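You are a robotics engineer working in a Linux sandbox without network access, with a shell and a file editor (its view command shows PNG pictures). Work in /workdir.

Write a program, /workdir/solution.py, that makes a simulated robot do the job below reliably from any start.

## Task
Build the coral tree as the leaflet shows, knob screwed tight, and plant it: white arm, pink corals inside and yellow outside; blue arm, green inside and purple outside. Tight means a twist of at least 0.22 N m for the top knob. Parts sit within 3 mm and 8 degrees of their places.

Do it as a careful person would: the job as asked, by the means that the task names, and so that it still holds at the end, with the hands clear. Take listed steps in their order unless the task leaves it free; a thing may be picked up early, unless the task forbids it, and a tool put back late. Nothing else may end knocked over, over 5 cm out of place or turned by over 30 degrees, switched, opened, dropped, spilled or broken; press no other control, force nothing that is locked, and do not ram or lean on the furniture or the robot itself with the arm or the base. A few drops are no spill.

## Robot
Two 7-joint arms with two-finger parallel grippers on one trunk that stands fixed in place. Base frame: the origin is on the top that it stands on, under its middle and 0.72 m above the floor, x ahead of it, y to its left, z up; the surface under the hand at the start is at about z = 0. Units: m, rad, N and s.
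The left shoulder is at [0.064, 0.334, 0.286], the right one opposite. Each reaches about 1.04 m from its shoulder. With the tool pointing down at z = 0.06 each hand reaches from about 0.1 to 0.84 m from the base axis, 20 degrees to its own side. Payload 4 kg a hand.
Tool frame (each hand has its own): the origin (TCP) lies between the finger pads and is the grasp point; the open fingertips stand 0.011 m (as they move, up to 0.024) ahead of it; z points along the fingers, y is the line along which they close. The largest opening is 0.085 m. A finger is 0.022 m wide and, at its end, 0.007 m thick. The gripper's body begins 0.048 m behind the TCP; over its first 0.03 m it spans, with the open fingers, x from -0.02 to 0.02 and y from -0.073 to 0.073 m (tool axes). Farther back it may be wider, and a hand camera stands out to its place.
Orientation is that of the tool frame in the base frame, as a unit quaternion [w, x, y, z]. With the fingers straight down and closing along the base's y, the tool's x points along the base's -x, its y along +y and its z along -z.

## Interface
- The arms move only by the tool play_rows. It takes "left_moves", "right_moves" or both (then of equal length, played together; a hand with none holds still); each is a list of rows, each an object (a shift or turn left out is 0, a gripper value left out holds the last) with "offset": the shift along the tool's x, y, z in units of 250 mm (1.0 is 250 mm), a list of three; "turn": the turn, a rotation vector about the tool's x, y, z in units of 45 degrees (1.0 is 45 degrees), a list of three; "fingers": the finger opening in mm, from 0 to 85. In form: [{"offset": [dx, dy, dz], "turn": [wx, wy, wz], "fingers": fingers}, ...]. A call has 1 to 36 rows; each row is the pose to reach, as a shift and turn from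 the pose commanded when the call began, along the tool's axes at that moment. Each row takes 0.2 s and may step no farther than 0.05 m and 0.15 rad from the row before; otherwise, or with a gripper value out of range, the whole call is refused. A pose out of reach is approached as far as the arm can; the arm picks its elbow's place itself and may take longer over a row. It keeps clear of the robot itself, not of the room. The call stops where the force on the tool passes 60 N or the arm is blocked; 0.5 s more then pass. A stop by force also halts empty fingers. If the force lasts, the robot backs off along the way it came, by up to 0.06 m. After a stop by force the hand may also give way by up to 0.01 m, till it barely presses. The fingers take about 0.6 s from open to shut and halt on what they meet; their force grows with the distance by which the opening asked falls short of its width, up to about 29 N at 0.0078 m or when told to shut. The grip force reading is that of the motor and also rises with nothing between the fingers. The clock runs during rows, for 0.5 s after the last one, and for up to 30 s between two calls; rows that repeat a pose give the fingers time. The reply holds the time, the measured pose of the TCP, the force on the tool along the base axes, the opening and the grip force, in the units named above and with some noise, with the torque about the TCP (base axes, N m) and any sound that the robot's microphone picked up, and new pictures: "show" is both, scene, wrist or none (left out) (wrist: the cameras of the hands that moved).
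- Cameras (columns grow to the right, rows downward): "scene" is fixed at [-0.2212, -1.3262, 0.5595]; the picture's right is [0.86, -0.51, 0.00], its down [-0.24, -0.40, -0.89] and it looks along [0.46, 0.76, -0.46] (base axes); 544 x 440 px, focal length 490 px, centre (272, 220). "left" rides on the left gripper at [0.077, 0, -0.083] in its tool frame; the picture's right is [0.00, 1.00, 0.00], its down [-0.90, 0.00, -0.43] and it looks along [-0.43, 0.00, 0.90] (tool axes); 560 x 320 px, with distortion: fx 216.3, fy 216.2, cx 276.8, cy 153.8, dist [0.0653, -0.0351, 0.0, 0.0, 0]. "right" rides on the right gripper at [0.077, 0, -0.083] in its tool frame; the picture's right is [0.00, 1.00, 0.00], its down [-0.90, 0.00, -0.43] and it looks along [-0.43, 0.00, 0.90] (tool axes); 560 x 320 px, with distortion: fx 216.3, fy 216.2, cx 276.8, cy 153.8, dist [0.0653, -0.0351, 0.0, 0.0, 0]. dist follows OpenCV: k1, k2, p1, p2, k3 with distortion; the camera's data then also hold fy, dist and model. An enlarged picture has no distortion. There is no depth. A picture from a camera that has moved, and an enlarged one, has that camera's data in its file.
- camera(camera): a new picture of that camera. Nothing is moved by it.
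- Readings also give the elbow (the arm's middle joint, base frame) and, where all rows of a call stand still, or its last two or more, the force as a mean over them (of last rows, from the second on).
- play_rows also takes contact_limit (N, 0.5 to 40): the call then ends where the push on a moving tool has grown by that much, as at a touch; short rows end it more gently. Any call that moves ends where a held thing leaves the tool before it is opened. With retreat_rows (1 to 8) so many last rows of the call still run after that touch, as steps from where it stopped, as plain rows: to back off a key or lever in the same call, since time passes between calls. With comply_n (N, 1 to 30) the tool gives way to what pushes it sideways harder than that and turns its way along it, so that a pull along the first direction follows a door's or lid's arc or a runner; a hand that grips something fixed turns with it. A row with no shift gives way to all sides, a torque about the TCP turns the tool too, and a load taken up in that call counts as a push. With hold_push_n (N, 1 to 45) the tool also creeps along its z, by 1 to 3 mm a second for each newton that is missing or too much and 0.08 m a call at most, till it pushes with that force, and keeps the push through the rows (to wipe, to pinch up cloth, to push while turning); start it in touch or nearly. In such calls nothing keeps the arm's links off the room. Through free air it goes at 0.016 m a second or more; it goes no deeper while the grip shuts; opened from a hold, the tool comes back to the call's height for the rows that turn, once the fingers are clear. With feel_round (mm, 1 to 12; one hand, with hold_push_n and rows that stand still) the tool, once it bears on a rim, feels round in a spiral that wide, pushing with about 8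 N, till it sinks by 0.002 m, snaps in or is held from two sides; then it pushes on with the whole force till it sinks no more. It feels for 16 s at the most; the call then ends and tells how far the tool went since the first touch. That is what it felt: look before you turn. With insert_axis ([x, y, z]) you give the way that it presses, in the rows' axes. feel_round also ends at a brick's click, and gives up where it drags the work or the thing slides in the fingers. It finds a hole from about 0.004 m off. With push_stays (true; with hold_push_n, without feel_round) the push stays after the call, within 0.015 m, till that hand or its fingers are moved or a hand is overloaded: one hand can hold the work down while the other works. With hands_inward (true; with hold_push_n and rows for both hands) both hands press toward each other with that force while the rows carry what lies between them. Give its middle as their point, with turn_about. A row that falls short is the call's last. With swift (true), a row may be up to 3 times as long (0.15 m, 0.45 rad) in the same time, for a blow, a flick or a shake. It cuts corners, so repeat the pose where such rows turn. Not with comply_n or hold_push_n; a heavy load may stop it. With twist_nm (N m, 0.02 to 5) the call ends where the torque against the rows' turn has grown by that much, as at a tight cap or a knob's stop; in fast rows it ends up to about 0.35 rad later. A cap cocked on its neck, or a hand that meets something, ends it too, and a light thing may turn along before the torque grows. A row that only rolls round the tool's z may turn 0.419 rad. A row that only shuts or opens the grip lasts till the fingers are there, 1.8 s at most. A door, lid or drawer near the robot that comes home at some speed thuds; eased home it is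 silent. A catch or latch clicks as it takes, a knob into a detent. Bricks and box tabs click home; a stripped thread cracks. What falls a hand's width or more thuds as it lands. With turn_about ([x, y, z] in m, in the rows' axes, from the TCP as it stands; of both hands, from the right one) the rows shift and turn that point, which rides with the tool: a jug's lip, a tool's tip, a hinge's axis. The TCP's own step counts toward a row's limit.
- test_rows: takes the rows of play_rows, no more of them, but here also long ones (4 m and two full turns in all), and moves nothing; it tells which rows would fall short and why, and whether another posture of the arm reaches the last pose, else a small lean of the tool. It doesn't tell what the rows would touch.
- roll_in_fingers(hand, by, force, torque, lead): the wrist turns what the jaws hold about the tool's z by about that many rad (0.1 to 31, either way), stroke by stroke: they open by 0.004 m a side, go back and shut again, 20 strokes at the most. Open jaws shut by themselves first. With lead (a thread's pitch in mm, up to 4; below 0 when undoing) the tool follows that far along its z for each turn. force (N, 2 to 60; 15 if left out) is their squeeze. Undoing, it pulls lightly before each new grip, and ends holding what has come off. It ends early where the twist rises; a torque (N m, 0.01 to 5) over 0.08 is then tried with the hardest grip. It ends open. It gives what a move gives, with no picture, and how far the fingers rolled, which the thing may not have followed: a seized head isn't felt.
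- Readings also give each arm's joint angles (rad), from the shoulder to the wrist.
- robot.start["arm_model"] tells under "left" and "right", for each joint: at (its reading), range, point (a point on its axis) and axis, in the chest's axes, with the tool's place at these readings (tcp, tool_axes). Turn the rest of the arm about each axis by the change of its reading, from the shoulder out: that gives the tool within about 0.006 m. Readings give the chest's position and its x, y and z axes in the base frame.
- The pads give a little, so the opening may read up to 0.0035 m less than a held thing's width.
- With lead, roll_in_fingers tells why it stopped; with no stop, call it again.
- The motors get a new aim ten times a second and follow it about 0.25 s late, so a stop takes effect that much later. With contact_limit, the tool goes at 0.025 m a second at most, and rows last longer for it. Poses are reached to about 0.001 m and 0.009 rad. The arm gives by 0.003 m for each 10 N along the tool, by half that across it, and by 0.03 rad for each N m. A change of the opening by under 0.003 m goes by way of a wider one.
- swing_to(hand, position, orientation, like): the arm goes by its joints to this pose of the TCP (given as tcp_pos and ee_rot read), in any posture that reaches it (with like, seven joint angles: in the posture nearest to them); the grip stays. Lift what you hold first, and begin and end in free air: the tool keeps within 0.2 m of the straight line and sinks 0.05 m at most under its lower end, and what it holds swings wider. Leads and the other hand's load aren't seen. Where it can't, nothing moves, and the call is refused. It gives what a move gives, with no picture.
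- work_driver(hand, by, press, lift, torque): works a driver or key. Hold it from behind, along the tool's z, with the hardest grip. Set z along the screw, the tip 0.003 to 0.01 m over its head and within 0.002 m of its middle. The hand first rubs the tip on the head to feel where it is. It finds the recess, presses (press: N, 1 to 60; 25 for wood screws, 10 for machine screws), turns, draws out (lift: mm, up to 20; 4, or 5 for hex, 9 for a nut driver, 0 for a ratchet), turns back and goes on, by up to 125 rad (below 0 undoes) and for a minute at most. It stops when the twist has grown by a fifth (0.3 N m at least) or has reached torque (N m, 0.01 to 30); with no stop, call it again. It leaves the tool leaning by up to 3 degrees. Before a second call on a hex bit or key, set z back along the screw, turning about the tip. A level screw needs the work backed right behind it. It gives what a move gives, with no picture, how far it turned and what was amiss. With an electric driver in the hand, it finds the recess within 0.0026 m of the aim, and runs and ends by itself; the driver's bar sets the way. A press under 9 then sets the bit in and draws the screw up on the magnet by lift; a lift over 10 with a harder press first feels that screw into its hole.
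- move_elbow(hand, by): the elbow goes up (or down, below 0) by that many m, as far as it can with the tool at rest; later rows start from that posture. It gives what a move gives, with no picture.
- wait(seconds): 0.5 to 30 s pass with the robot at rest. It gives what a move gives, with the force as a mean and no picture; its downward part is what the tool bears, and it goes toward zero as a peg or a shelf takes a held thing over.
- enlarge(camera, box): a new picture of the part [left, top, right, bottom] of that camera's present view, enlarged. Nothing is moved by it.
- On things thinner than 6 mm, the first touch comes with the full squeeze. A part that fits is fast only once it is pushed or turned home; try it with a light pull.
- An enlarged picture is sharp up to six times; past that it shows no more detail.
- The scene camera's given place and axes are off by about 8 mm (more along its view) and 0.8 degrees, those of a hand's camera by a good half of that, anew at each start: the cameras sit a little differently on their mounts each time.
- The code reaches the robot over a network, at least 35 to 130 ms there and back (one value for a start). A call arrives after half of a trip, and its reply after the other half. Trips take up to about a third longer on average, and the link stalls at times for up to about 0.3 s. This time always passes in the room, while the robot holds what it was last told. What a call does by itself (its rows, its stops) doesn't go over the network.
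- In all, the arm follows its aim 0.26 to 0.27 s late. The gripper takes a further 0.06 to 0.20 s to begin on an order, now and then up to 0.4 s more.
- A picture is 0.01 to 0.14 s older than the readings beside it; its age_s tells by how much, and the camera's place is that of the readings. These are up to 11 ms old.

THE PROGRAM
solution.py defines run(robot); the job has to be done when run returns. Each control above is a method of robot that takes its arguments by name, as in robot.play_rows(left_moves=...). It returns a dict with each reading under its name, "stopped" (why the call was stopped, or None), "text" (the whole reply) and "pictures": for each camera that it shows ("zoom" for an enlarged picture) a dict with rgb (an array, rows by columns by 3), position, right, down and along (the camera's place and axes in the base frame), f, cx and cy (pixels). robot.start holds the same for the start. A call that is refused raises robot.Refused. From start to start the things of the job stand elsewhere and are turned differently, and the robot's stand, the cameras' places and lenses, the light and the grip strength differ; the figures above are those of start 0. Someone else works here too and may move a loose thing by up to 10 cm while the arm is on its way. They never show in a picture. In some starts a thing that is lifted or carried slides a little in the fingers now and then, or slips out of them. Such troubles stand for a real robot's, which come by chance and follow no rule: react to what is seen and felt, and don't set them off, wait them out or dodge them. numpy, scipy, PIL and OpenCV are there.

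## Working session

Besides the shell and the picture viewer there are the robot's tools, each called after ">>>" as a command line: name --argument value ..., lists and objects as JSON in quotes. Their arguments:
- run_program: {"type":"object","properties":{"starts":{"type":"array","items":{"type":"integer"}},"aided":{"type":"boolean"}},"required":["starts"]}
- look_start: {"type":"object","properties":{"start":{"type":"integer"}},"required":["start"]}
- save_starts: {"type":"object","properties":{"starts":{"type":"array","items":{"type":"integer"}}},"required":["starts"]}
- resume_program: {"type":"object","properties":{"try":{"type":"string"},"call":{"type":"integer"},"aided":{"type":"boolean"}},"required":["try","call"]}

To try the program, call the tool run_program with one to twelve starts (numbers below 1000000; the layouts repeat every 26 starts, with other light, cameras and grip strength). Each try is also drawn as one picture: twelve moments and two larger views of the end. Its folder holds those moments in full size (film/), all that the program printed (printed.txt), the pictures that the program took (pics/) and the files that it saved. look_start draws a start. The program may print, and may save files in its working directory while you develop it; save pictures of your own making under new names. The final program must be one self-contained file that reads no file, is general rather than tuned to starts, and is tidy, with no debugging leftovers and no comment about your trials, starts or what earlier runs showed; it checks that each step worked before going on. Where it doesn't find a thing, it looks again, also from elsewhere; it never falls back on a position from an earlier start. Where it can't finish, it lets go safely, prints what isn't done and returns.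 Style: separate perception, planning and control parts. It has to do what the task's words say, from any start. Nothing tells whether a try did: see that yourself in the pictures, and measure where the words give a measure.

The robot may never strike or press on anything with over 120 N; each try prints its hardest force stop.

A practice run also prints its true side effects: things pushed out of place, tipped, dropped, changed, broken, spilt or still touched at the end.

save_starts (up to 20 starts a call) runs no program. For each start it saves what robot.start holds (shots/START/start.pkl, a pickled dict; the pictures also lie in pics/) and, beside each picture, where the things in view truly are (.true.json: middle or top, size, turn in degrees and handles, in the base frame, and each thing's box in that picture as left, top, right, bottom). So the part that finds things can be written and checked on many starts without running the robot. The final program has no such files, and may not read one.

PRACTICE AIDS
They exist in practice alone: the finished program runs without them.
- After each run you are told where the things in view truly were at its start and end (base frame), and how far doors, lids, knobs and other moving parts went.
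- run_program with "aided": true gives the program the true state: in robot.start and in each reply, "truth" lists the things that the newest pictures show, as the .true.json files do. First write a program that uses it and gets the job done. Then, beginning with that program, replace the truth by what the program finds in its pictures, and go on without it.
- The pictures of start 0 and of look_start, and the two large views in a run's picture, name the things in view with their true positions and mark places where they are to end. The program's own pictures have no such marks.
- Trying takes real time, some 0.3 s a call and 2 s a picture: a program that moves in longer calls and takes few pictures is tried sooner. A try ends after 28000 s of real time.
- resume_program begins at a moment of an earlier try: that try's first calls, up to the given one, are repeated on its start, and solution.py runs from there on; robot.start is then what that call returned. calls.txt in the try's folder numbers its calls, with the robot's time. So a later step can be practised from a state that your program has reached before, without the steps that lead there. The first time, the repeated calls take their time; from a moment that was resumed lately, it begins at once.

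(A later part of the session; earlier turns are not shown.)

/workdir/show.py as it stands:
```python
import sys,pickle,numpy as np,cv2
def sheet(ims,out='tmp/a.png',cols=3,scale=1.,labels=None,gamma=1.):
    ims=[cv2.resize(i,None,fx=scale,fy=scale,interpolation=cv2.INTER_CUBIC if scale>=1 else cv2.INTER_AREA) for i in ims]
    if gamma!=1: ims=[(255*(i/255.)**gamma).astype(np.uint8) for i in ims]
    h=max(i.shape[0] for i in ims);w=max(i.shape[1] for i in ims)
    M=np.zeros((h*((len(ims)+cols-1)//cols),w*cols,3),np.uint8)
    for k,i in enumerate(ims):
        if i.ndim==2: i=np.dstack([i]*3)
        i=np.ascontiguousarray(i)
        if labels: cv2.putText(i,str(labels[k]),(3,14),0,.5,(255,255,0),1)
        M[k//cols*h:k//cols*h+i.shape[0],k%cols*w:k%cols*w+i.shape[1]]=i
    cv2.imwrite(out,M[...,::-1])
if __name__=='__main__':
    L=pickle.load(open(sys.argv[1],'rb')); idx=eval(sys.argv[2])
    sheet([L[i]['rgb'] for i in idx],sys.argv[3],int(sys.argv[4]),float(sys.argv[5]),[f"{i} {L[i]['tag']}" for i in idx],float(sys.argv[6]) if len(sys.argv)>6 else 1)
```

```bash
cd /workdir; cat src/5_planning.py
```

```text
# ======================================================================================
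# Planning
# ======================================================================================

AMPLE = 0.015       # more clearance than this counts for nothing
RELEASE = 0.012     # the fingers open by this much to let go
EASY = 3.5          # a plan that costs less than this is taken without a look at roundabout ones
TILTS = (0, 12, -12, 22, -22, 30, -30, 38, -38, 48, -48, -53, 62, 70)
UPWARD = np.vstack([Z, ring(0.6, 0.8, corners=8), ring(0.98, 0.2, corners=8)])


@dataclass(eq=False)
class Grip:
    tool: np.ndarray        # in the frame of the thing
    width: float
    cost: float


@dataclass(eq=False)
class Seat:
    """Where a thing is to go: it fits there in that many turns about z, and sinks by `depth` on the way."""
    place: np.ndarray       # in the frame of the base, if there is one
    turns: int
    depth: float = 0.0
    base: Thing = None

    @property
    def pose(self):
        return self.base.pose @ self.place if self.base else self.place

    @property
    def ways(self):
        return [turn(Z * 2 * np.pi * k / self.turns) for k in range(self.turns)]


@dataclass(eq=False)
class Pick:
    grasp: np.ndarray
    hover: np.ndarray
    opening: float
    cost: float


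@dataclass(eq=False)
class Transfer:
    arm: "Arm"
    thing: Thing
    grip: Grip
    pick: Pick
    seat: Seat
    turned: np.ndarray      # the thing's pose in the frame of the seat
    cost: float             # with that of the transfers that have to follow

    @property
    def outcome(self):
        return {self.thing: self.seat.pose @ self.turned}


@lru_cache(None)
def grips(kind):
    """The ways to hold the kind's body between the pads, best first."""
    found = []
    for yaw in np.arange(0, 360, 15 if kind.is_round else 90):
        length, width = kind.size[:2] if yaw % 180 == 0 else kind.size[1::-1]
        if width > 0.065:
            continue
        pad = np.array(list(itertools.product(np.linspace(-0.011, 0.011, 23), [0], np.linspace(-0.036, 0, 37))))
        for tilt in TILTS:
            axes = pointing_down(0, tilt * DEGREE)
            points = apply(axes, pad + Z * fingertip(width))
            height = kind.grip_floor - points[:, 2].min()
            middle = points[points[:, 2] + height < kind.size[2], 0].mean()
            offsets = (0, 0.03, -0.03, 0.045, -0.045, 0.065, -0.065) if length > 0.1 else (0,)
            for offset in offsets + (math.copysign(0.003, tilt),) * (abs(tilt) > 45 and not kind.is_round):
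                cost = (tilt / (60 if kind.size[2] > 0.03 else 32)) ** 2 + (5 * offset / length) ** 2
                found.append(Grip(turn(Z * yaw * DEGREE) @ shift(offset - middle, 0, height) @ axes, width, cost))
    return sorted(found, key=lambda grip: grip.cost)


def sphere_cloud(solids, margin):
    return np.vstack([solid.spheres() for solid in solids]) + (0, 0, 0, margin)


@lru_cache(None)
def hand_spheres(millimetres):
    return [sphere_cloud(solids, margin)
            for solids, margin in zip(hand_shape(millimetres / 1000), (0.0005, 0.003, 0.007))]


@lru_cache(None)
def load_spheres(kind):
    return sphere_cloud(kind.solids, 0.0)


class Room:
    """Solids to keep clear of."""

    def __init__(self, solids):
        self.planes = np.array([solid.planes for solid in solids]).reshape(-1, 10, 4)
        self.low = np.array([solid.low for solid in solids]).reshape(-1, 3)
        self.high = np.array([solid.high for solid in solids]).reshape(-1, 3)
        self.leeway = 0.0       # so much of the usual margins may be used up

    def slack(self, spheres, pose=np.eye(4), margin=0.0):
        """The least gap, beyond the margin, between these spheres and the solids."""
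        centres = apply(pose, spheres[:, :3]).astype(np.float32)
        reach = spheres[:, 3].max() + margin + AMPLE
        near = self.planes[((self.low < centres.max(0) + reach) & (self.high > centres.min(0) - reach)).all(1)]
        if not len(near):
            return AMPLE
        return min(AMPLE, ((near[..., :3] @ centres.T + near[..., 3:]).max(1) - spheres[:, 3]).min() - margin + self.leeway)

    def hand_cost(self, poses, opening, margin=0.0):
        """A cost that rises as the hand comes near anything on its way through the poses; endless if it touches."""
        fingers, *others = hand_spheres(round(opening * 1000))
        least = AMPLE
        for pose in poses:
            least = min([least] + [self.slack(spheres, pose, margin) for spheres in others])
            if least < 0 or self.slack(fingers, pose, margin) < 0:
                return math.inf
        return (1 - least / AMPLE) ** 2

    def load_passes(self, kind, poses, margin):
        return all(self.slack(load_spheres(kind), pose, margin) >= 0 for pose in poses)

    def links_pass(self, kinematics, joints):
        elbow, wrist, tool = kinematics.forward(joints)
        centres = np.vstack([np.linspace(elbow, wrist, 9), np.linspace(wrist, apply(tool, -0.19 * Z), 4)])
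        return self.slack(np.insert(centres, 3, 0.06, axis=1)) >= 0


def reach_cost(kinematics, poses):
    """The worst strain on the joints on the way through the poses."""
    worst, joints = 0.0, None
    for pose in poses:
        before, joints = joints, kinematics.solve(pose, joints)
        worst = max(worst, kinematics.strain(joints))
        if worst == math.inf:
            break
        if before is not None and abs(joints - before).max() > 0.3:
            worst = math.inf if abs(joints - before).max() > 2 else max(worst, 2.0)
    return worst


def way_cost(arm, room, poses, opening):
    """The cost of a straight way that leads from free air in to the work."""
    cost = reach_cost(arm.kinematics, poses)
    if cost < math.inf:
        cost += room.hand_cost(poses[::-1], opening)
    if cost < math.inf and room.links_pass(arm.kinematics, arm.kinematics.solve(poses[-1])):
        return cost
    return math.inf


def bends(poses):
    """The first and the last of these evenly spaced poses, and those at which their way bends."""
    return [pose for k, pose in enumerate(poses)
            if k in (0, len(poses) - 1) or not np.allclose(poses[k - 1] + poses[k + 1], 2 * pose)]


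def joint_travel(a, b):
    return float(abs(a - b) @ (0.1, 0.1, 0.0, 0.1, 0.05, 0.05, 0.05))


def above_seat(pose, seat):
    return shift(z=seat.depth + 0.03) @ pose


class Planner:
    def __init__(self, scene, arms):
        self.scene, self.arms = scene, arms

    def room(self, arm, without=()):
        """What this arm has to keep clear of while the other one is parked."""
        solids = self.scene.obstacles(without) + [arm.kinematics.column]
        for other in self.arms:
            if other is not arm:
                pose = self.parking_pose(other)
                solids += other.kinematics.links(other.kinematics.solve(pose)) + [cylinder(0.2, -0.18, 0.02).moved(pose)]
        return Room(solids)

    @staticmethod
    def parking_pose(arm):
        x, y, _ = arm.kinematics.shoulder
        return on_table(x, y, math.copysign(65 * DEGREE, y)) @ shift(0.28, 0, 0.45) @ pointing_down(np.pi)

    def pick(self, arm, room, thing, grip):
        """The best way in to take the thing with this grip, or None."""
        pose, grasp = thing.pose, thing.pose @ grip.tool
        if grasp[2, 2] > -0.25 or arm.kinematics.strain(arm.kinematics.solve(grasp)) == math.inf:
            return None
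        ways = [(Z, 0.0)] + [(-grasp[:3, 2], 0.5)] * bool(grasp[2, 2] > -0.97 and not thing.kind.peg)
        for (away, way_price), (gap, gap_price) in itertools.product(ways, ((0.011, 0.0), (0.007, 0.3), (0.004, 1.0))):
            hover = frame(0.08 * away) @ grasp
            way, opening = straight(hover, grasp), grip.width + 2 * gap
            cost = way_cost(arm, room, way, opening)
            if cost < math.inf:
                cost += room.hand_cost([grasp], grip.width) + min(room.hand_cost([shift(z=0.06) @ hover], opening), 1.5)
            if cost < math.inf and room.load_passes(
                    thing.kind, [frame(p[:3, 3] - grasp[:3, 3]) @ pose for p in way[:-1]], -0.006):
                return Pick(grasp, hover, opening, cost + way_price + gap_price)
        return None

    def put_cost(self, arm, room, tool, grip, seat):
        if arm.kinematics.strain(arm.kinematics.solve(tool)) == math.inf:
            return math.inf
        return way_cost(arm, room, straight(above_seat(tool, seat), tool), grip.width + RELEASE)

    def put(self, arm, seat, leeway=0.0):
        """The best turn in which the thing that the arm holds can be put into the seat, or None."""
        room, grip = self.room(arm), Grip(inverse(arm.in_hand), arm.opening, 0.0)
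        room.leeway = leeway
        best, limit = None, math.inf
        for turned in seat.ways:
            tool = seat.pose @ turned @ grip.tool
            cost = self.put_cost(arm, room, tool, grip, seat)
            if cost < limit:
                cost += 2 * joint_travel(arm.joints, arm.kinematics.solve(tool))
            if cost < limit:
                best, limit = turned, cost
        return best

    def transfer(self, thing, seat, limit=math.inf):
        """The best way to bring the thing to the seat with one grip, or None if none costs less than the limit."""
        best = None
        for arm in sorted(self.arms, key=lambda a: a.price):
            room, known = self.room(arm, [thing]), {}
            for grip in grips(thing.kind):
                if arm.price + grip.cost >= limit:
                    break
                if thing.kind is KNOB and seat.base and grip.tool[2, 2] > -0.999:
                    continue
                puts = []
                for turned in seat.ways:
                    tool = seat.pose @ turned @ grip.tool
                    key = (tool + 2).round(4).tobytes()
                    if key not in known:
                        known[key] = self.put_cost(arm, room, tool, grip, seat), arm.kinematics.solve(tool)
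                    if arm.price + grip.cost + known[key][0] < limit:
                        puts.append((turned, *known[key]))
                pick = puts and self.pick(arm, room, thing, grip)
                if not pick:
                    continue
                at_pick = arm.kinematics.solve(pick.hover)
                for turned, put_cost, at_put in puts:
                    cost = (arm.price + grip.cost + pick.cost + put_cost
                            + joint_travel(arm.joints, at_pick) + joint_travel(at_pick, at_put))
                    if cost < limit:
                        best, limit = Transfer(arm, thing, grip, pick, seat, turned, cost), cost
        return best

    def via_free_place(self, thing, then, limit, later=None):
        """The best transfer of the thing to a free place, given the plan that `then(limit)` makes afterwards.

        `later` tells where other things will be by that time.
        """
        best, later = None, later or {}
        for stop in self.free_places(thing, later)[:14]:
            first = self.transfer(thing, stop, limit - 0.5)
            if first:
                with self.scene.supposing({**later, **first.outcome}):
                    second = then(limit - 0.5 - first.cost)
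                if second:
                    first.cost += second.cost + 0.5
                    best, limit = first, first.cost - 0.3
        return best

    def relay(self, thing, seat, limit=math.inf, later=None):
        """The first of two transfers that bring the thing to the seat, or None."""
        return self.via_free_place(thing, lambda rest: self.transfer(thing, seat, rest), limit, later)

    def make_way(self, thing, seat, limit=math.inf):
        """A transfer of another part that stands in the way, or None."""
        def then(rest):
            return self.transfer(thing, seat, rest) or (rest == math.inf and self.relay(thing, seat))

        def nearness(other):
            return min(distance(other.pose, thing.pose), distance(other.pose, seat.pose))

        for other in sorted(self.scene.lying_about([thing]), key=nearness)[:4]:
            with self.scene.supposing({other: shift(z=-1)}):
                helps = then(limit - 1)
            plan = helps and self.via_free_place(other, then, limit)
            if plan:
                return plan
        return None

    def next_transfer(self, things, seat):
        """The first transfer of the best way to get one of the things to the seat, or None."""
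        best = None
        for way in (self.transfer, self.relay, self.make_way):
            for thing in things:
                best = way(thing, seat, best.cost if best else math.inf) or best
            if best and best.cost < EASY:
                break
        return best

    def seat(self, step):
        base = self.scene.all(step.base)[0]
        return Seat(step.seat, step.kind.fits or 24, step.depth, base)

    def forestall(self, steps):
        """A transfer that takes a part out of where the tree will close in on it during these steps, or None."""
        later = {}
        for step in steps:
            seat = self.seat(step)
            thing = next(thing for thing in self.scene.all(step.kind, "loose") if thing not in later)
            if any(solid.gap(thing.middle) < 0.15 for other in later for solid in Thing(other.kind, later[other]).solids):
                with self.scene.supposing(later):
                    plan = self.transfer(thing, seat, EASY) or self.next_transfer([thing], seat)
                early = (not plan or plan.cost > EASY) and self.relay(thing, seat, plan.cost - 0.5 if plan else math.inf, later)
                if early:
                    return early
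            later[thing] = seat.pose
        return None

    def free_places(self, thing, later):
        """Seats for a short stop, those with most room and in easy reach first."""
        if thing.kind.peg:
            tray = self.scene.all(TRAY)[0]
            return [Seat(hole, 24, thing.kind.peg, tray) for hole in self.scene.free_holes(tray, thing)]
        places = np.array(list(itertools.product(np.arange(0.1, 0.5, 0.02), np.arange(*self.scene.span, 0.02), [0.0])))
        solids = self.scene.obstacles([thing])[1:] + self.scene.fixtures
        solids += [solid for other in later for solid in Thing(other.kind, later[other]).solids]
        room = np.min([solid.gap(places + Z * max(solid.low[2], 0)) for solid in solids], axis=0) - thing.kind.radius
        out = np.min([np.linalg.norm((places - arm.kinematics.shoulder)[:, :2], axis=1) for arm in self.arms], axis=0)
        merit = np.minimum(room, 0.05) + 0.5 * np.minimum(out, 0.3) - 0.03 * np.linalg.norm(places - thing.middle, axis=1)
        chosen = []
        for k in np.argsort(-merit):
            if room[k] > 0.012 and all(np.linalg.norm(places[k] - other) > 0.06 for other in chosen):
                chosen.append(places[k])
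        return [Seat(frame(place), 24) for place in chosen]

    @staticmethod
    def passage_cost(arm, room, poses, margin=0.0):
        """The cost of taking the hand, as it is and with its load, through these poses."""
        if arm.load and not room.load_passes(arm.load.kind, [pose @ arm.in_hand for pose in poses], margin):
            return math.inf
        return room.hand_cost(poses, arm.opening, margin)

    def ladder(self, arm, room, pose):
        """Poses that lead step by step from this one up into open air."""
        def cost(way):
            after = frame(0.04 * way) @ rungs[-1]
            return (reach_cost(arm.kinematics, [after]) + 1.5 * (1 - way[2])
                    + min(self.passage_cost(arm, room, straight(rungs[-1], after)[1:]), 5)
                    + self.passage_cost(arm, room, straight(rungs[-1], after)[1:], -0.003)
                    + min(self.passage_cost(arm, room, [after], 0.015), 1))

        rungs = [pose]
        while rungs[-1][2, 3] < 0.44 and len(rungs) < 14:
            way = Z if cost(Z) < 0.3 else min(UPWARD, key=cost)
            if cost(way) == math.inf:
                break
            rungs.append(frame(0.04 * way) @ rungs[-1])
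        return rungs

    def route(self, arm, goal, floor=0.0):
        """The lowest clear way to the goal: poses to climb through, and after a swing those to come down through."""
        room, kinematics = self.room(arm), arm.kinematics
        ladders = [self.ladder(arm, room, pose) for pose in (arm.pose, goal)]
        ends = [[rungs[:k + 1] for k, rung in enumerate(rungs) if rung[2, 3] > floor or rung is rungs[-1]] for rungs in ladders]
        for up, down in sorted(itertools.product(*ends), key=lambda pair: len(pair[0]) + len(pair[1])):
            first, last = arm.joints if len(up) == 1 else kinematics.solve(up[-1]), kinematics.solve(down[-1])
            if last is None:
                continue
            postures = np.linspace(first, last, 3 + int(abs(last - first).max() / 0.06))[1:-1]
            if (self.passage_cost(arm, room, [kinematics.forward(joints)[2] for joints in postures], 0.018) < math.inf
                    and all(room.links_pass(kinematics, joints) for joints in postures[::2])):
                return bends(up), bends(down)[::-1]
        return None

    def viewpoint(self, arm, point, away, facing=None):
        """A pose from which the camera looks down on the point from that far, and its cost; or (None, inf).

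        `facing` is the hand's preferred turn about the vertical.
        """
        room, solids = self.room(arm), self.scene.blockers()
        solids = [solid for solid in solids if solid.gap(point) > 0.01] + [a.kinematics.column for a in self.arms]
        sights = np.vstack([Z] + [ring(math.sin(a * DEGREE), math.cos(a * DEGREE), corners=8) for a in (14, 28, 42)])
        options = []
        for yaw, tilt in itertools.product(range(0, 360, 30), (25, 5)):
            axes = pointing_down(yaw * DEGREE, tilt * DEGREE)
            askew = 0 if facing is None else 1 - math.cos(yaw * DEGREE - facing)
            for sight in sights:
                pose = frame(point + away * sight) @ axes @ frame(-CAMERA_MOUNT[:3, 3])
                x, y, z = apply(inverse(pose @ CAMERA_MOUNT), point)
                joints = arm.kinematics.solve(pose)
                strain = arm.kinematics.strain(joints)
                if strain < math.inf and abs(x) < 0.75 * z and -0.45 * z < y < 0.3 * z:
                    cost = 6 * (1 - sight[2]) + 2 * (y / z) ** 2 + joint_travel(arm.joints, joints)
                    options.append((cost + strain + askew, pose, joints))
        for cost, pose, joints in sorted(options, key=lambda option: option[0]):
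            eye = apply(pose, CAMERA_MOUNT[:3, 3])
            if (room.hand_cost([pose], arm.opening, 0.025) < math.inf and room.links_pass(arm.kinematics, joints)
                    and not hidden(eye, point[None], solids, 0.008)[0]):
                return pose, cost
        return None, math.inf
```

```bash
cd /workdir; cat src/6_control.py src/7_job.py; cat logx.py build.py ed.py lg.sh
```

```text
# ======================================================================================
# Control
# ======================================================================================

ROW_TIME, MOST_ROWS, WIDE_OPEN = 0.2, 36, 0.085


class Mishap(Exception):
    """Something did not go as planned; the step may be tried again."""


class Arm:
    """One arm with its hand and camera.

    The place that comes with a picture is truer than the joints' reading of the tool, so the poses
    that go in and out are corrected by the difference last seen between the two.
    """

    def __init__(self, robot, side):
        start = robot.start
        self.robot, self.side = robot, side
        self.kinematics = Kinematics(start["arm_model"][side],
                                     frame(start["chest position"], np.transpose(start["chest axes"])))
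        self.camera, self.lens = Camera(), start["pictures"][side]
        self.load = self.in_hand = None
        self.is_parked = False
        self.bias = np.zeros(6)
        self.read(start)
        self.aim = self.reading

    @property
    def price(self):
        """What it costs to bring this arm to work."""
        return 1.0 * self.is_parked + 1.0 * (not self.camera.is_calibrated)

    @property
    def pose(self):
        return self.biased(self.reading, self.bias)

    @staticmethod
    def biased(pose, bias):
        return frame(pose[:3, 3] + bias[:3], (turn(bias[3:]) @ pose)[:3, :3])

    def read(self, reply):
        def value(name):
            return np.array(reply[f"{self.side}_{name}"], float)

        self.reading = frame(value("tcp_pos"), Rotation.from_quat(np.roll(value("ee_rot"), -1)).as_matrix())
        self.joints, self.torque, self.opening = value("joint angles"), value("torque"), float(value("opening"))
        self.force = value("mean force" if f"{self.side}_mean force" in reply else "force")
        return reply

    def play(self, steps, opening=None, **options):
        """Plays rows, each a shift and rotation vector from the present aim. Gives why they stopped, or None."""
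        rows = [{"offset": list(step[:3] / 0.25), "turn": list(step[3:] / (45 * DEGREE))} for step in steps]
        if opening is not None:
            rows = [{**row, "fingers": 1000 * min(opening, WIDE_OPEN)} for row in rows]
        stopped = self.read(self.robot.play_rows(**{self.side + "_moves": rows}, **options))["stopped"]
        done, whole = step_between(self.aim, self.reading), steps[-1]
        weights = whole * (1, 1, 1, 0.01, 0.01, 0.01)
        self.aim = self.aim @ twist(whole * (done @ weights / (whole @ weights + 1e-12) if stopped else 1))
        if distance(self.aim, self.reading) > 0.006 or angle(self.aim, self.reading) > 0.05:
            self.aim = self.reading
            return stopped or "the arm fell short"
        return stopped

    def move(self, goal, speed=0.2, **options):
        """Goes straight to the goal and eases in. Gives why it stopped on the way, or None."""
        while True:
            step = step_between(self.aim, self.biased(goal, -self.bias))
            n = math.ceil(max(np.linalg.norm(step[:3]) / (speed * ROW_TIME), np.linalg.norm(step[3:]) / 0.13, 1))
            shares = np.r_[np.arange(1, n), [n - 0.3] * bool(speed > 0.03), n] / n
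            stopped = self.play([step * share for share in shares[:MOST_ROWS]], **options)
            if stopped or len(shares) <= MOST_ROWS:
                return stopped

    def go(self, goal, speed=0.2):
        """A straight move through free air."""
        stopped = self.move(goal, speed)
        if stopped:
            raise Mishap(stopped)

    def swing(self, goal):
        """Goes to the goal by the joints. Gives whether the robot found a way."""
        aim = self.biased(goal, -self.bias)
        quaternion = np.roll(Rotation.from_matrix(aim[:3, :3]).as_quat(), 1)
        try:
            stopped = self.read(self.robot.swing_to(hand=self.side, position=list(aim[:3, 3]), orientation=list(quaternion),
                                                    like=list(self.kinematics.solve(goal))))["stopped"]
        except self.robot.Refused:
            return False
        self.aim = self.reading if stopped else aim
        if stopped:
            raise Mishap(stopped)
        return True

    def feel(self):
        """Presses the held thing on the rim that it has met and feels round for the way in."""
        self.play([np.zeros(6)] * 2, hold_push_n=8, feel_round=5, insert_axis=list(-self.aim[2, :3]))
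        self.aim = frame(self.reading[:3, 3], self.aim[:3, :3])

    def set_fingers(self, opening):
        self.play([np.zeros(6)], opening)

    def photograph(self, points=None):
        """A view that is enlarged to show these points; without any, the widest view."""
        height, width = self.lens["rgb"].shape[:2]
        size = np.array([width, height])
        low, high = np.zeros(2), size
        if points is not None:
            local = apply(inverse(self.pose @ CAMERA_MOUNT @ twist(self.camera.error)), points)
            pixels = (self.lens["cx"], self.lens["cy"]) + self.lens["f"] * local[:, :2] / np.maximum(local[:, 2:], 0.01)
            pixels = np.clip(pixels, 0, size)
            half = size * max(min(1.2 * (np.ptp(pixels, axis=0) / size).max(), 1), 0.3) / 2
            middle = np.clip((pixels.min(0) + pixels.max(0)) / 2, half, size - half)
            low, high = middle - half, middle + half
        picture = self.robot.enlarge(camera=self.side, box=[round(edge) for edge in (*low, *high)])["pictures"]["zoom"]
        tool = camera_place(picture) @ inverse(CAMERA_MOUNT)
        self.bias = np.r_[tool[:3, 3] - self.reading[:3, 3], rotation_vector(tool @ inverse(self.reading))]
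        fingers, knuckles, _ = hand_shape(self.opening)
        own = [solid.moved(tool) for solid in fingers + knuckles] + self.kinematics.links(self.joints)[1:4]
        return View(picture, self.camera, tool, own)


# ======================================================================================
# The job
# ======================================================================================

OTHERS = (WEIGHT, LONG_COLLAR, SHORT_COLLAR)
CAREFUL, CREEPING = 0.025, 0.01     # speeds where a touch is possible, and where it is likely


class Job:
    def __init__(self, robot):
        self.arms = [Arm(robot, side) for side in ("right", "left")]
        self.scene = Scene(TRUNK + [arm.kinematics.column for arm in self.arms])
        self.planner = Planner(self.scene, self.arms)

    # ---- getting about ----

    def travel(self, arm, goal):
        for other in self.arms:
            if other is not arm:
                self.park(other)
        arm.is_parked = False
        self.follow_route(arm, goal)

    def park(self, arm):
        if not arm.is_parked:
            self.follow_route(arm, self.planner.parking_pose(arm))
            arm.is_parked = True

    def follow_route(self, arm, goal):
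        for floor in (0.0, 0.2, 0.3, 0.4):
            route = self.planner.route(arm, goal, floor)
            if route is None:
                break
            up, down = route
            for pose in up[1:]:
                arm.go(pose)
            if arm.swing(down[0]):
                for pose in down[1:]:
                    arm.go(pose)
                return
        raise Mishap("there is no clear way for the arm")

    # ---- looking ----

    def look_at(self, point, away, radius, arms=None, facing=None):
        """A view from above of what lies within that radius of the point."""
        options = [(*self.planner.viewpoint(arm, point, away, facing), arm) for arm in arms or self.arms]
        pose, _, arm = min(options, key=lambda option: option[1] + option[2].price)
        if pose is None:
            raise Mishap("there is no place to look from")
        if not arms:
            self.calibrate(arm)
        self.travel(arm, pose)
        if arm.camera.gains is None:
            arm.photograph().balance()
        return arm.photograph(point + ring(radius, 0))

    def glance(self, point, away, radius, facing=None):
        """Like look_at, but gives a list, which is empty if no camera can get there."""
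        if all(self.planner.viewpoint(arm, point, away, facing)[0] is None for arm in self.arms):
            return []
        return [self.look_at(point, away, radius, facing=facing)]

    def calibrate(self, arm):
        """Calibrates the arm's camera, if that is still to be done, on the big thing nearest to it."""
        if arm.camera.is_calibrated:
            return
        mark = min(self.scene.all(STAND) + self.scene.all(TRAY), key=lambda t: abs(t.middle - arm.kinematics.shoulder)[1])
        views = [self.look_at(mark.middle, away, radius, [arm], facing) for away, radius, facing in (
            (0.26, 0.13, np.pi / 2), (0.45, 0.3, np.pi), (0.26, 0.13, -np.pi / 2), (0.4, 0.25, 0))]
        arm.camera.is_calibrated = self.scene.calibrate(views)

    def survey(self):
        scene, arm, views = self.scene, self.arms[0], []
        for each in self.arms:
            each.move(shift(z=UNKNOWN_HEIGHT + 0.08 - each.pose[2, 3]) @ each.pose)
        for y in (-0.3, 0.1, -0.7, 0.4):
            views.append(self.look_at(np.array([0.26, y, 0]), 0.48, 0.35, [arm], 0))
            scene.discover(views[-1:], [STAND], 0.5)
            if scene.all(STAND):
                break
        else:
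            raise Mishap("the stand is not to be seen")
        stand = scene.all(STAND)[0]
        views += [self.look_at(stand.middle + y * Y, 0.47, 0.26, [arm], np.pi) for y in (-0.28, 0.0, 0.28)]
        scene.leaflet = leaning_wall(find_leaflet(views[-3:], stand.pose), LEAFLET_WIDTH + 0.04)
        scene.fence()
        views += [self.look_at(stand.middle + 0.08 * Z, 0.23, 0.115, [arm], facing) for facing in (np.pi / 2, -np.pi / 2)]
        scene.calibrate(views)
        scene.leaflet = leaning_wall(find_leaflet(views[:-2], stand.pose), LEAFLET_WIDTH + 0.04)
        scene.discover(views[:-2], LANDMARKS)
        arm.camera.is_calibrated = scene.calibrate(views)
        scene.fence()
        scene.discover(views, OTHERS)
        for kind in LANDMARKS + OTHERS:
            while kind in scene.missing():
                scene.things.append(Thing(kind, self.hunt(kind, stand.middle, views)))
                scene.fence()
        scene.read_tray(views)

    def hunt(self, kind, around, views=()):
        """The pose of a thing of this kind: looks in those views, around the point, and then all over the table."""
        ys = np.arange(-0.5, 0.6, 0.25) + self.scene.all(STAND)[0].middle[1]
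        places = [(np.array([x, y, 0]), facing) for y in ys for x, facing in ((0.12, 0), (0.38, np.pi))]
        places = [(around, None)] + sorted(places, key=lambda place: np.linalg.norm(place[0] - around))
        tried = []
        for point, facing in [(None, None)] * bool(views) + places:
            if point is not None:
                views = self.glance(point, 0.45, 0.24, facing)
            for seen in self.scene.candidates(views, kind)[:2]:
                middle = apply(seen.pose, kind.middle)
                if seen.quality > 0.3 and all(np.linalg.norm(middle - other) > 0.02 for other in tried):
                    tried.append(middle)
                    close = self.glance(middle, 0.25, kind.radius + 0.04) or self.glance(middle, 0.45, kind.radius + 0.04)
                    for again in self.scene.candidates(close, kind)[:1]:
                        if again.quality > 0.55:
                            return again.pose
        raise Mishap(f"the {kind.name} is not to be found")

    # ---- moving things ----

    def fetch(self, plan):
        """Takes the thing and lifts it."""
        arm, thing, grip, scene = plan.arm, plan.thing, plan.grip, self.scene
        self.calibrate(arm)
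        arm.set_fingers(plan.pick.opening)
        self.travel(arm, plan.pick.hover)
        view = arm.photograph()
        if thing.base:
            scene.update(view, thing.base)
            before = thing.pose
            scene.update(arm.photograph(thing.middle + ring(0.05, 0)), thing, 0.003)
            scene.move(thing, before)
        elif not scene.update(view, thing):
            thing.state = "lost"
            raise Mishap(f"the {thing.kind.name} is no longer where it was")
        pick = self.planner.pick(arm, self.planner.room(arm, [thing]), thing, grip)
        if pick is None:
            raise Mishap(f"the {thing.kind.name} needs another grip")
        arm.go(pick.hover)
        if arm.move(pick.grasp, CAREFUL, contact_limit=5):
            arm.go(pick.hover)
            raise Mishap("the fingers met something")
        before = thing.pose
        scene.update(arm.photograph(), thing, 0.004, 0.05)
        scene.move(thing, before)
        arm.set_fingers(0.0)
        if abs(arm.opening - grip.width) > 0.0035:
            arm.set_fingers(pick.opening)
            arm.go(pick.hover)
            raise Mishap(f"the fingers did not close on the {thing.kind.name}")
        scene.update(arm.photograph(apply(thing.pose, thing.kind.corners)), thing, 0.003, 0.05)
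        scene.move(thing, before)
        arm.load, arm.in_hand = thing, between_pads(thing.kind, inverse(arm.pose) @ thing.pose)
        thing.state, thing.base = "held", None
        arm.go(shift(z=0.02) @ arm.pose, 0.05)
        arm.go(pick.hover)

    def check_load(self, arm):
        kind, pose = arm.load.kind, arm.pose @ arm.in_hand
        view = arm.photograph(apply(pose, kind.corners))
        seen = locate_held(view, kind, arm.in_hand)
        self.scene.note(Thing(kind, pose), seen, view)

    def deliver(self, plan):
        """Brings the held thing to its seat and lets go of it there."""
        arm, thing, seat, scene = plan.arm, plan.thing, plan.seat, self.scene
        on_base = inverse(seat.base.pose) @ seat.pose if seat.base else None
        self.travel(arm, above_seat(seat.pose @ plan.turned @ inverse(arm.in_hand), seat))
        self.check_load(arm)
        if seat.base:
            held = Thing(thing.kind, arm.pose @ arm.in_hand).solids
            if thing.kind.peg:
                scene.update(arm.photograph(apply(seat.pose, ring(0.05, 0))), seat.base, 0.008, 0.0, held)
            else:
                before = seat.base.pose
                scene.update(arm.photograph(), seat.base, 0.008, 0.0, held)
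                scene.move(seat.base, before)
            seat.pose = seat.base.pose @ on_base
        goal = seat.pose @ plan.turned @ inverse(arm.in_hand)
        arm.go(shift(z=seat.depth + 0.004) @ goal, 0.06)
        for height, speed in ((max(seat.depth - 0.026, 0.003), CREEPING), (0.003, CAREFUL), (0.0003, CREEPING)):
            if arm.move(shift(z=height) @ goal, speed, contact_limit=8):
                break
        if arm.pose[2, 3] - goal[2, 3] > 0.0025:
            arm.feel()
        if arm.pose[2, 3] - goal[2, 3] > 0.0025:
            raise Mishap(f"the {thing.kind.name} does not go in")
        thing.pose, thing.base = seat.pose @ plan.turned, seat.base
        thing.state, arm.load = "fitted" if seat.base and seat.base.kind is not TRAY else "loose", None
        if thing.kind is KNOB and seat.base:
            self.tighten(arm, thing)
        arm.set_fingers(release_opening(plan.grip))
        arm.go(shift(z=max(seat.depth + 0.03, 0.08)) @ goal, 0.12)
        before = thing.pose
        scene.update(arm.photograph(apply(thing.pose, thing.kind.corners)), thing, 0.003, 0.05)
        scene.move(thing, before)

    def tighten(self, arm, knob):
        for _ in range(4):
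            reply = arm.read(arm.robot.roll_in_fingers(hand=arm.side, by=31, lead=1000 * THREAD_PITCH, torque=0.33))
            arm.aim = arm.reading
            if "twist" in reply["text"]:
                break

    def make(self, plan):
        self.fetch(plan)
        self.deliver(plan)

    def carry_out(self, step):
        """Does one step of the leaflet."""
        scene, planner = self.scene, self.planner
        ahead = [later for later in STEPS[STEPS.index(step):] if later.base is STAND]
        for _ in range(10):
            for thing in [thing for thing in scene.things if thing.state == "lost"]:
                scene.move(thing, self.hunt(thing.kind, thing.middle))
                thing.state = "loose"
            plan = step.kind is WHITE_ARM and planner.forestall(ahead)
            plan = plan or planner.next_transfer(scene.all(step.kind, "loose"), planner.seat(step))
            if not plan:
                raise Mishap(f"no hand can bring the {step.kind.name} to its place")
            try:
                self.make(plan)
            except Mishap:
                if plan.arm.load:
                    raise
            if plan.thing.state == "fitted":
                return
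        raise Mishap("too many attempts")


def run(robot):
    job = Job(robot)
    job.survey()
    for step in STEPS:
        job.carry_out(step)
import pickle as _pk, time as _tm, traceback as _tb, sys as _sys
np.set_printoptions(precision=2, suppress=True, linewidth=220)
_LOG = {"pics": [], "events": []}
_F = None
_T = [0.0]
def log(*a):
    print("%6.1f" % _T[0], *a, file=_F, flush=True)
def _p(T):
    return "%s yaw %.1f lean %.1f" % (np.round(T[:3, 3] * 1e3, 1), math.degrees(math.atan2(T[1, 0], T[0, 0])), math.degrees(lean(T)))
def _wrap(cls, name, after):
    f = getattr(cls, name)
    def g(self, *a, **k):
        t = _tm.time()
        try:
            r = f(self, *a, **k)
        except Exception as e:
            log("!!", name, repr(e)[:300]); raise
        after(self, r, a, k, _tm.time() - t)
        return r
    setattr(cls, name, g)
class _Spy:
    def __init__(s, r): s._r = r
    def __getattr__(s, n):
        f = getattr(s._r, n)
        if n in ("start", "Refused"): return f
        def g(**k):
            r = f(**k); _Spy.n += 1; _Spy.last = r
            _T[0] = r.get("t", _T[0])
            extra = [l for l in r["text"].split("\n") if not l.startswith(("left", "right", "chest", "t:", "stopped", "truth"))]
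            if extra and n != "enlarge": log("   text:", extra)
            return r
        return g
_Spy.n = 0
def _state(a):
    return "#%d %s %s err %s F %s M %s op %.1f q %s" % (_Spy.n, a.side[0], _p(a.pose), np.round((a.reading - a.aim)[:3, 3] * 1e3, 1), a.force, a.torque, a.opening * 1e3, a.joints)
_wrap(Arm, "play", lambda a, r, x, k, t: log("  play", len(x[0]), k or "", _state(a), r or ""))
_wrap(Arm, "swing", lambda a, r, x, k, t: log("  swing", _state(a), "" if r else "!! REFUSED " + _p(x[0])))
def _pic(a, v, x, k, t):
    p = dict(_Spy.last["pictures"]["zoom"]); v.number = len(_LOG["pics"])
    p.update(hand=a.side, opening=a.opening, joints=a.joints, truth=_Spy.last.get("truth"), call=_Spy.n, error=a.camera.error.copy(), gains=a.camera.gains,
             tag="/".join(f.name for f in _tb.extract_stack()[-6:-2] if f.name != "g")[-28:],
             things=[(t.kind.name, t.pose.copy(), t.state) for t in _JOB[0].scene.things], load=a.load and (a.load.kind.name, a.in_hand.copy()))
    _LOG["pics"].append(p); log("  pic", v.number, p["tag"], "bias", a.bias * 1e3)
_wrap(Arm, "photograph", _pic)
_JOB = []
_wrap(Job, "__init__", lambda j, *a: _JOB.append(j))
_wrap(Scene, "candidates", lambda s, r, a, k, t: log("candidates", a[1].name, "%.1fs" % t, [(round(float(x.quality), 2), _p(x.pose)[:-9]) for x in r[:4]]))
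def _note(s, thing, seen, view):
    d = inverse(view.tool) @ seen.pose @ inverse(thing.pose) @ view.tool
    m = apply(seen.pose, thing.kind.middle) - thing.middle
    log("    seen", thing.kind.name, "q %.2f sight %.2f col %.2f" % (seen.quality, seen.in_sight, colour_share(view, thing.kind, seen.pose)), "d", m * 1e3, "tool", m @ view.tool[:3, :3] * 1e3, "rot", rotation_vector(d) / DEGREE)
Scene.note = _note
def _plan(p):
    return "%s %s tilt %.0f off %.0f gap %.0f cost %.2f (pick %.2f) from %s to %s" % (p.thing.kind.name, p.arm.side, math.degrees(math.asin(p.grip.tool[2, 0])), p.grip.tool[0, 3] * 1e3, (p.pick.opening - p.grip.width) * 500, p.cost, p.pick.cost, _p(p.thing.pose), _p(p.seat.pose @ p.turned))
_f = Job.fetch
def _fetch(j, p):
    log("FETCH", _plan(p)); _LOG["events"].append((_Spy.n, _snap(j))); return _f(j, p)
Job.fetch = _fetch
def _snap(j):
    s = j.scene
    return dict(things=[(t.kind.name, t.pose.copy(), s.things.index(t.base) if t.base else None, t.state) for t in s.things], span=s.span,
                leaflet=[(x.pose, x.size) for x in s.leaflet], unknown=[(x.pose, x.size) for x in s.unknown],
                arms=[(dict(a.camera.__dict__), a.is_parked, a.bias, a.aim) for a in j.arms])
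_run = run
def run(robot):
    global _F
    _F = open("log.txt", "w"); t = _tm.time()
    _LOG["start"] = robot.start
    try:
        _run(_Spy(robot))
    except BaseException:
        print(_tb.format_exc()[-900:]); log(_tb.format_exc())
    finally:
        _pk.dump(_LOG, open("log.pkl", "wb"))
        print("sim %.0f s, real %.0f s, %d calls, %d pictures" % (_T[0], _tm.time() - t, _Spy.n, len(_LOG["pics"])))
import glob,sys
src=''.join(open(f).read() for f in sorted(glob.glob('/workdir/src/[0-9]_*.py'))).rstrip('\n')+'\n'
open('/workdir/core.py','w').write(src)
for extra in sys.argv[1:]:
    src+='\n\n'+open(extra).read()
open('/workdir/solution.py','w').write(src)
import ast,builtins,importlib,numpy,re
core=importlib.import_module('core'); text=open('/workdir/core.py').read(); tree=ast.parse(text)
N=list(ast.walk(tree))
stored={n.id for n in N if isinstance(n,ast.Name) and isinstance(n.ctx,ast.Store)}|{n.arg for n in N if isinstance(n,ast.arg)}
defs={n.name for n in N if isinstance(n,(ast.FunctionDef,ast.ClassDef))}
import symtable
def walk(t):
    for s in t.get_symbols():
        if t.get_name()!='top' and s.is_global() and s.is_referenced() and not hasattr(core,s.get_name()) and not hasattr(builtins,s.get_name()): print('UNDEFINED',s.get_name(),'in',t.get_name())
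        if 0 and s.is_local() and not s.is_referenced() and not s.get_name().startswith(('_','.','self')) and not any(s.get_name() in d.get_identifiers() for d in desc(t)): print('unused local',s.get_name(),'in',t.get_name())
    for c in t.get_children(): walk(c)
def desc(t): return [d for c in t.get_children() for d in [c]+desc(c)]
walk(symtable.symtable(text,'core','exec'))
own={n.attr for n in N if isinstance(n,ast.Attribute) and isinstance(n.ctx,ast.Store)}|defs|{n.target.id for n in N if isinstance(n,ast.AnnAssign)}|{'NORMALS'}
lib=set().union(*map(dir,(numpy,numpy.linalg,numpy.ndarray,core.cv2,core.math,core.itertools,core.Rotation,list,dict,set,str)))|{'start','Refused','play_rows','swing_to','enlarge','roll_in_fingers','wait','x','camera','test_rows'}
used={n.attr for n in N if isinstance(n,ast.Attribute) and isinstance(n.ctx,ast.Load)}
for a in used-own-lib: print('UNKNOWN ATTRIBUTE',a)
used|={n.id for n in N if isinstance(n,ast.Name) and isinstance(n.ctx,ast.Load)}
tops={t.id for n in tree.body if isinstance(n,ast.Assign) for x in n.targets for t in ast.walk(x) if isinstance(t,ast.Name)}
u=(own|tops)-used-{'run','__init__','__post_init__'}
if u: print('unused:',*sorted(u))
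def sub(path,*pairs):
    import glob
    path=glob.glob(f'/workdir/src/{path}_*.py')[0] if isinstance(path,int) else path
    s=open(path).read()
    for a,b in zip(pairs[::2],pairs[1::2]):
        assert s.count(a)==1,(s.count(a),a)
        s=s.replace(a,b)
    open(path,'w').write(s)
def cut(path,start,end,new):
    import glob
    path=glob.glob(f'/workdir/src/{path}_*.py')[0] if isinstance(path,int) else path
    s=open(path).read(); assert s.count(start)==1,(s.count(start),start)
    i=s.index(start); j=s.index(end,i+1) if end else len(s)
    open(path,'w').write(s[:i]+new+s[j:])
#!/bin/bash
# lg.sh RUN [from-pattern]
sed -n "/${2:-FETCH}/,\$p" runs/$1/log.txt | sed -e 's/ q \[.*\]//' -e 's/bias.*//' -e 's/  */ /g' -e 's/\[ /[/g' -e 's/ \]/]/g' -e "s/'contact_limit'/cl/" -e 's/the force on the tool changed by as much as was asked/CONTACT/' | sed '/Traceback/,$d' | cut -c1-${3:-200}
```

```bash
cd /workdir; cat dev.py mock.py t10.py; ls runs; ls runs/017_start2 | head; grep -n "text:" runs/017_start2/log.txt | cut -c1-300 | head -40
```

```text
import pickle,time,json,glob,sys
from core import *
from show import sheet
np.set_printoptions(precision=2,suppress=True,linewidth=200)
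NOM=frame((.077,0,-.083),Rotation.from_matrix(np.array([[0,1,0],[-.9023,0,-.4311],[-.4311,0,.9023]]).T).as_matrix())
def mkview(p,cam):
    tool=camera_place(p)@inverse(NOM); f,k,b=hand_shape(p['opening'])
    return View(p,cam,tool,[s.moved(tool) for s in f+k])
def draw(view,items,scale=1):
    im=cv2.resize(view.raw,None,fx=scale,fy=scale,interpolation=cv2.INTER_CUBIC)
    for name,s in items:
        for e in s.edges:
            if e.view is not view or not len(e.points): continue
            uv=view.project(apply(s.pose,e.points))
            for u,w in zip(uv,e.strength*(abs(e.misses(s.pose))<1.5)):
                u=np.round((u+.5)*scale-.5).astype(int)
                if 0<=u[1]<im.shape[0] and 0<=u[0]<im.shape[1]: im[u[1],u[0]]=(0,255,0) if w>.5 else (255,0,0)
            cv2.putText(im,'%s%.2f'%(name,s.quality),tuple((uv.mean(0)*scale).astype(int)+(8,-8)),0,.4,(255,0,255),1)
    return im
KINDS=[STAND,TRAY,WEIGHT,SHORT_COLLAR,LONG_COLLAR,WHITE_ARM,BLUE_ARM,TAG,KNOB]
class FakeRobot:
    class Refused(Exception): pass
def load(run):
    d=(glob.glob(f'runs/{run}') or glob.glob(f'runs/{run}*'))[0]; G=pickle.load(open(d+'/log.pkl','rb'))
    r=FakeRobot(); r.start=G['start']; job=Job(r)
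    return G,job
def view_of(G,job,i,own_calibration=True):
    p=G['pics'][i]; arm=[a for a in job.arms if a.side==p['hand']][0]
    if own_calibration: arm.camera.error=p['error']
    arm.camera.gains=next((q['gains'] for q in G['pics'][i:] if q['hand']==p['hand'] and q['gains'] is not None),None)
    tool=camera_place(p)@inverse(CAMERA_MOUNT); f,k,b=hand_shape(p['opening'])
    v=View(p,arm.camera,tool,[s.moved(tool) for s in f+k]+arm.kinematics.links(p['joints'])[1:4]); v.number=i
    return v
def P(T): return "%s yaw %.1f lean %.1f" % (np.round(T[:3, 3] * 1e3, 1), math.degrees(math.atan2(T[1, 0], T[0, 0])), math.degrees(lean(T)))
BYNAME={k.name:k for k in KIT}
def wire(view,im,solids,col=(255,255,0),scale=1):
    for s in solids:
        c=s.corners(); n=len(c)//2
        for a,b in [(i,(i+1)%n) for i in range(n)]+[(n+i,n+(i+1)%n) for i in range(n)]+[(i,i+n) for i in range(n)]*(n==4):
            pts=np.linspace(c[a],c[b],20); pts=pts[(pts-view.eye)@view.pose[:3,2]>.02]
            if len(pts)>1: cv2.polylines(im,[((view.project(pts)+.5)*scale-.5).round().astype(np.int32)],False,col,1)
    return im
def truths(G):
    T={}
    for p in [G['start']]+G['pics']:
        t=p.get('truth') or []
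        for x in (t['things'] if isinstance(t,dict) else t): T[(x['name'],tuple(x['centre']))]=x
    return list(T.values())
def err(thing,T):
    n={'stand':'tree foot'}.get(thing.kind.name,thing.kind.name)
    c=[t for t in T if n in t['name']]
    if not c: return '?'
    t=min(c,key=lambda t:np.linalg.norm(t['centre'][:2]-thing.pose[:2,3]))
    return '%.1f,%.1f,%.0f'%(*((thing.pose[:2,3]-t['centre'][:2])*1e3),(math.degrees(math.atan2(thing.pose[1,0],thing.pose[0,0]))-t['yaw']+45)%90-45)
def snap(j):
    s = j.scene
    return dict(things=[(t.kind.name, t.pose.copy(), s.things.index(t.base) if t.base else None, t.state) for t in s.things], span=s.span,
                leaflet=[(x.pose, x.size) for x in s.leaflet], unknown=[(x.pose, x.size) for x in s.unknown])
def restore(job,S):
    s=job.scene; s.things=[Thing(BYNAME[n],p.copy(),None,st) for n,p,b,st in S['things']]
    for t,(n,p,b,st) in zip(s.things,S['things']): t.base=None if b is None else s.things[b]
    s.span=S['span']; s.leaflet=[Solid(*x) for x in S['leaflet']]; s.unknown=[Solid(*x) for x in S['unknown']]
from dev import *
import core
CLOCK=[0]
def _set(a,pose):
    q=a.kinematics.solve(pose,a.joints)
    assert q is not None and a.kinematics.strain(q)<math.inf,('unreachable',P(pose),q)
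    a.reading=a.aim=pose; a.joints=q
def move(a,goal,speed=.2,**k):
    CLOCK[0]+=distance(a.aim,goal)/speed+.7
    for p in straight(a.aim,goal): _set(a,p)
def swing(a,goal):
    q=a.kinematics.solve(goal); CLOCK[0]+=abs(q-a.joints).max()/.32+1; a.joints=q; _set(a,goal); return True
def fingers(a,o): a.opening=o or W[0]
W=[0]
Arm.move=move; Arm.swing=swing; Arm.set_fingers=fingers; Arm.photograph=lambda *a:None
Scene.update=lambda *a,**k:True
Job.check_load=lambda *a:True
Job.tighten=lambda *a:None
Job.calibrate=lambda j,a:setattr(a.camera,'is_calibrated',True)
f=Job.fetch; OUT=[]
def fetch(j,p):
    W[0]=p.grip.width
    OUT.append("%s%s:%s t%.0f o%.0f g%.0f c%.1f"%(p.thing.kind.name[:3],'' if p.seat.base and p.seat.base.kind is not TRAY else '*RELAY',p.arm.side[0],math.degrees(math.asin(p.grip.tool[2,0])),p.grip.tool[0,3]*1e3,(p.pick.opening-p.grip.width)*500,p.cost))
    return f(j,p)
Job.fetch=fetch
def mock(n):
    r=FakeRobot(); r.start=pickle.load(open(f'shots/{n}/start.pkl','rb')); job=Job(r); restore(job,pickle.load(open(f'scenes/{n}.pkl','rb')))
    for a in job.arms: swing(a,job.planner.parking_pose(a)); a.is_parked=a.side=='left'
    job.arms[0].camera.is_calibrated=True
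    return job
if __name__=='__main__':
  for n in sys.argv[1:]:
    job=mock(n); OUT.clear(); CLOCK[0]=0; t=time.time()
    try:
        for step in STEPS: job.carry_out(step)
    except Exception as e:
        import traceback; OUT.append('FAIL %s %r %s'%(step.kind.name,e,[f.name for f in traceback.extract_tb(e.__traceback__)]))
    print(n,'cpu %.0f sim %.0f'%(time.time()-t,CLOCK[0]),' | '.join(OUT))
from dev import *
rng=np.random.default_rng(0); ims=[]
def rel(kind,a,b):
    return np.r_[(apply(b,kind.middle)-apply(a,kind.middle))[[0,2]]*1e3,rotation_vector(b@inverse(a))[1]/DEGREE]
for d in sys.argv[2:]:
    G,job=load(d)
    for i,p in enumerate(G['pics']):
        if 'check_load' not in p['tag'] or ('coral' in p['load'][0])!=(sys.argv[1]=='c'): continue
        v=view_of(G,job,i); k=BYNAME[p['load'][0]]; ih=p['load'][1]; t=time.time()
        s=locate_held(v,k,ih); t=time.time()-t; b=inverse(v.tool)@s.pose; bad=[]
        for _ in range(8):
            q=shift(rng.uniform(-.005,.005),0,.014+rng.uniform(-.005,.005))@turn(Y*rng.uniform(-.2,.2))@shift(z=-.014)@b
            s2=locate_held(v,k,q); r=rel(k,b,inverse(v.tool)@s2.pose)
            if abs(r[:2]).max()>1 or abs(r[2])>2: bad.append('%s q%.2f'%(r.round(),s2.quality))
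        print(d[4:],i,k.name[:8],'%.1fs q%.2f'%(t,s.quality),rel(k,ih,b).round(1),len(bad),*bad[:2]); ims.append(draw(v,[(str(i)+' ',s)]))
sheet(ims,'tmp/a.png',5,.6)
003_start0
004_start0
005_start0
006_start0
007_start13
007_start22
007_start7
007_start8
008_start0
009_start0
010_start0
010_start3
011_start13
011_start22
011_start27
011_start30
011_start41
011_start45
011_start7
011_start8
012_start0
012_start3
013_start0
013_start3
014_start1
014_start19
015_start1
015_start19
016_start2
016_start6
017_start2
017_start6
calls.txt
film
film.png
log.pkl
log.txt
pics
printed.txt
solution.py
356: 529.3    text: ['fingers rolled: 12.566', 'strokes: 5']
357: 589.4    text: ['fingers rolled: 12.741', 'strokes: 5']
358: 650.5    text: ['fingers rolled: 12.392', 'strokes: 5']
359: 672.3    text: ['fingers rolled: 0.017', 'strokes: 2']
386: 712.3    text: ['the right tool went since the first touch: [-0.001, 0.0017, -0.0179]']
415: 746.5    text: ['the right tool went since the first touch: [-0.0007, -0.0014, -0.0159]']
475: 811.2    text: ['the right tool went since the first touch: [-0.0017, -0.005, -0.0182]']
535: 875.5    text: ['the right tool went since the first touch: [0.0009, 0.0008, -0.0159]']
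595: 937.3    text: ['the right tool went since the first touch: [0.0014, 0.0007, -0.0145]']
```

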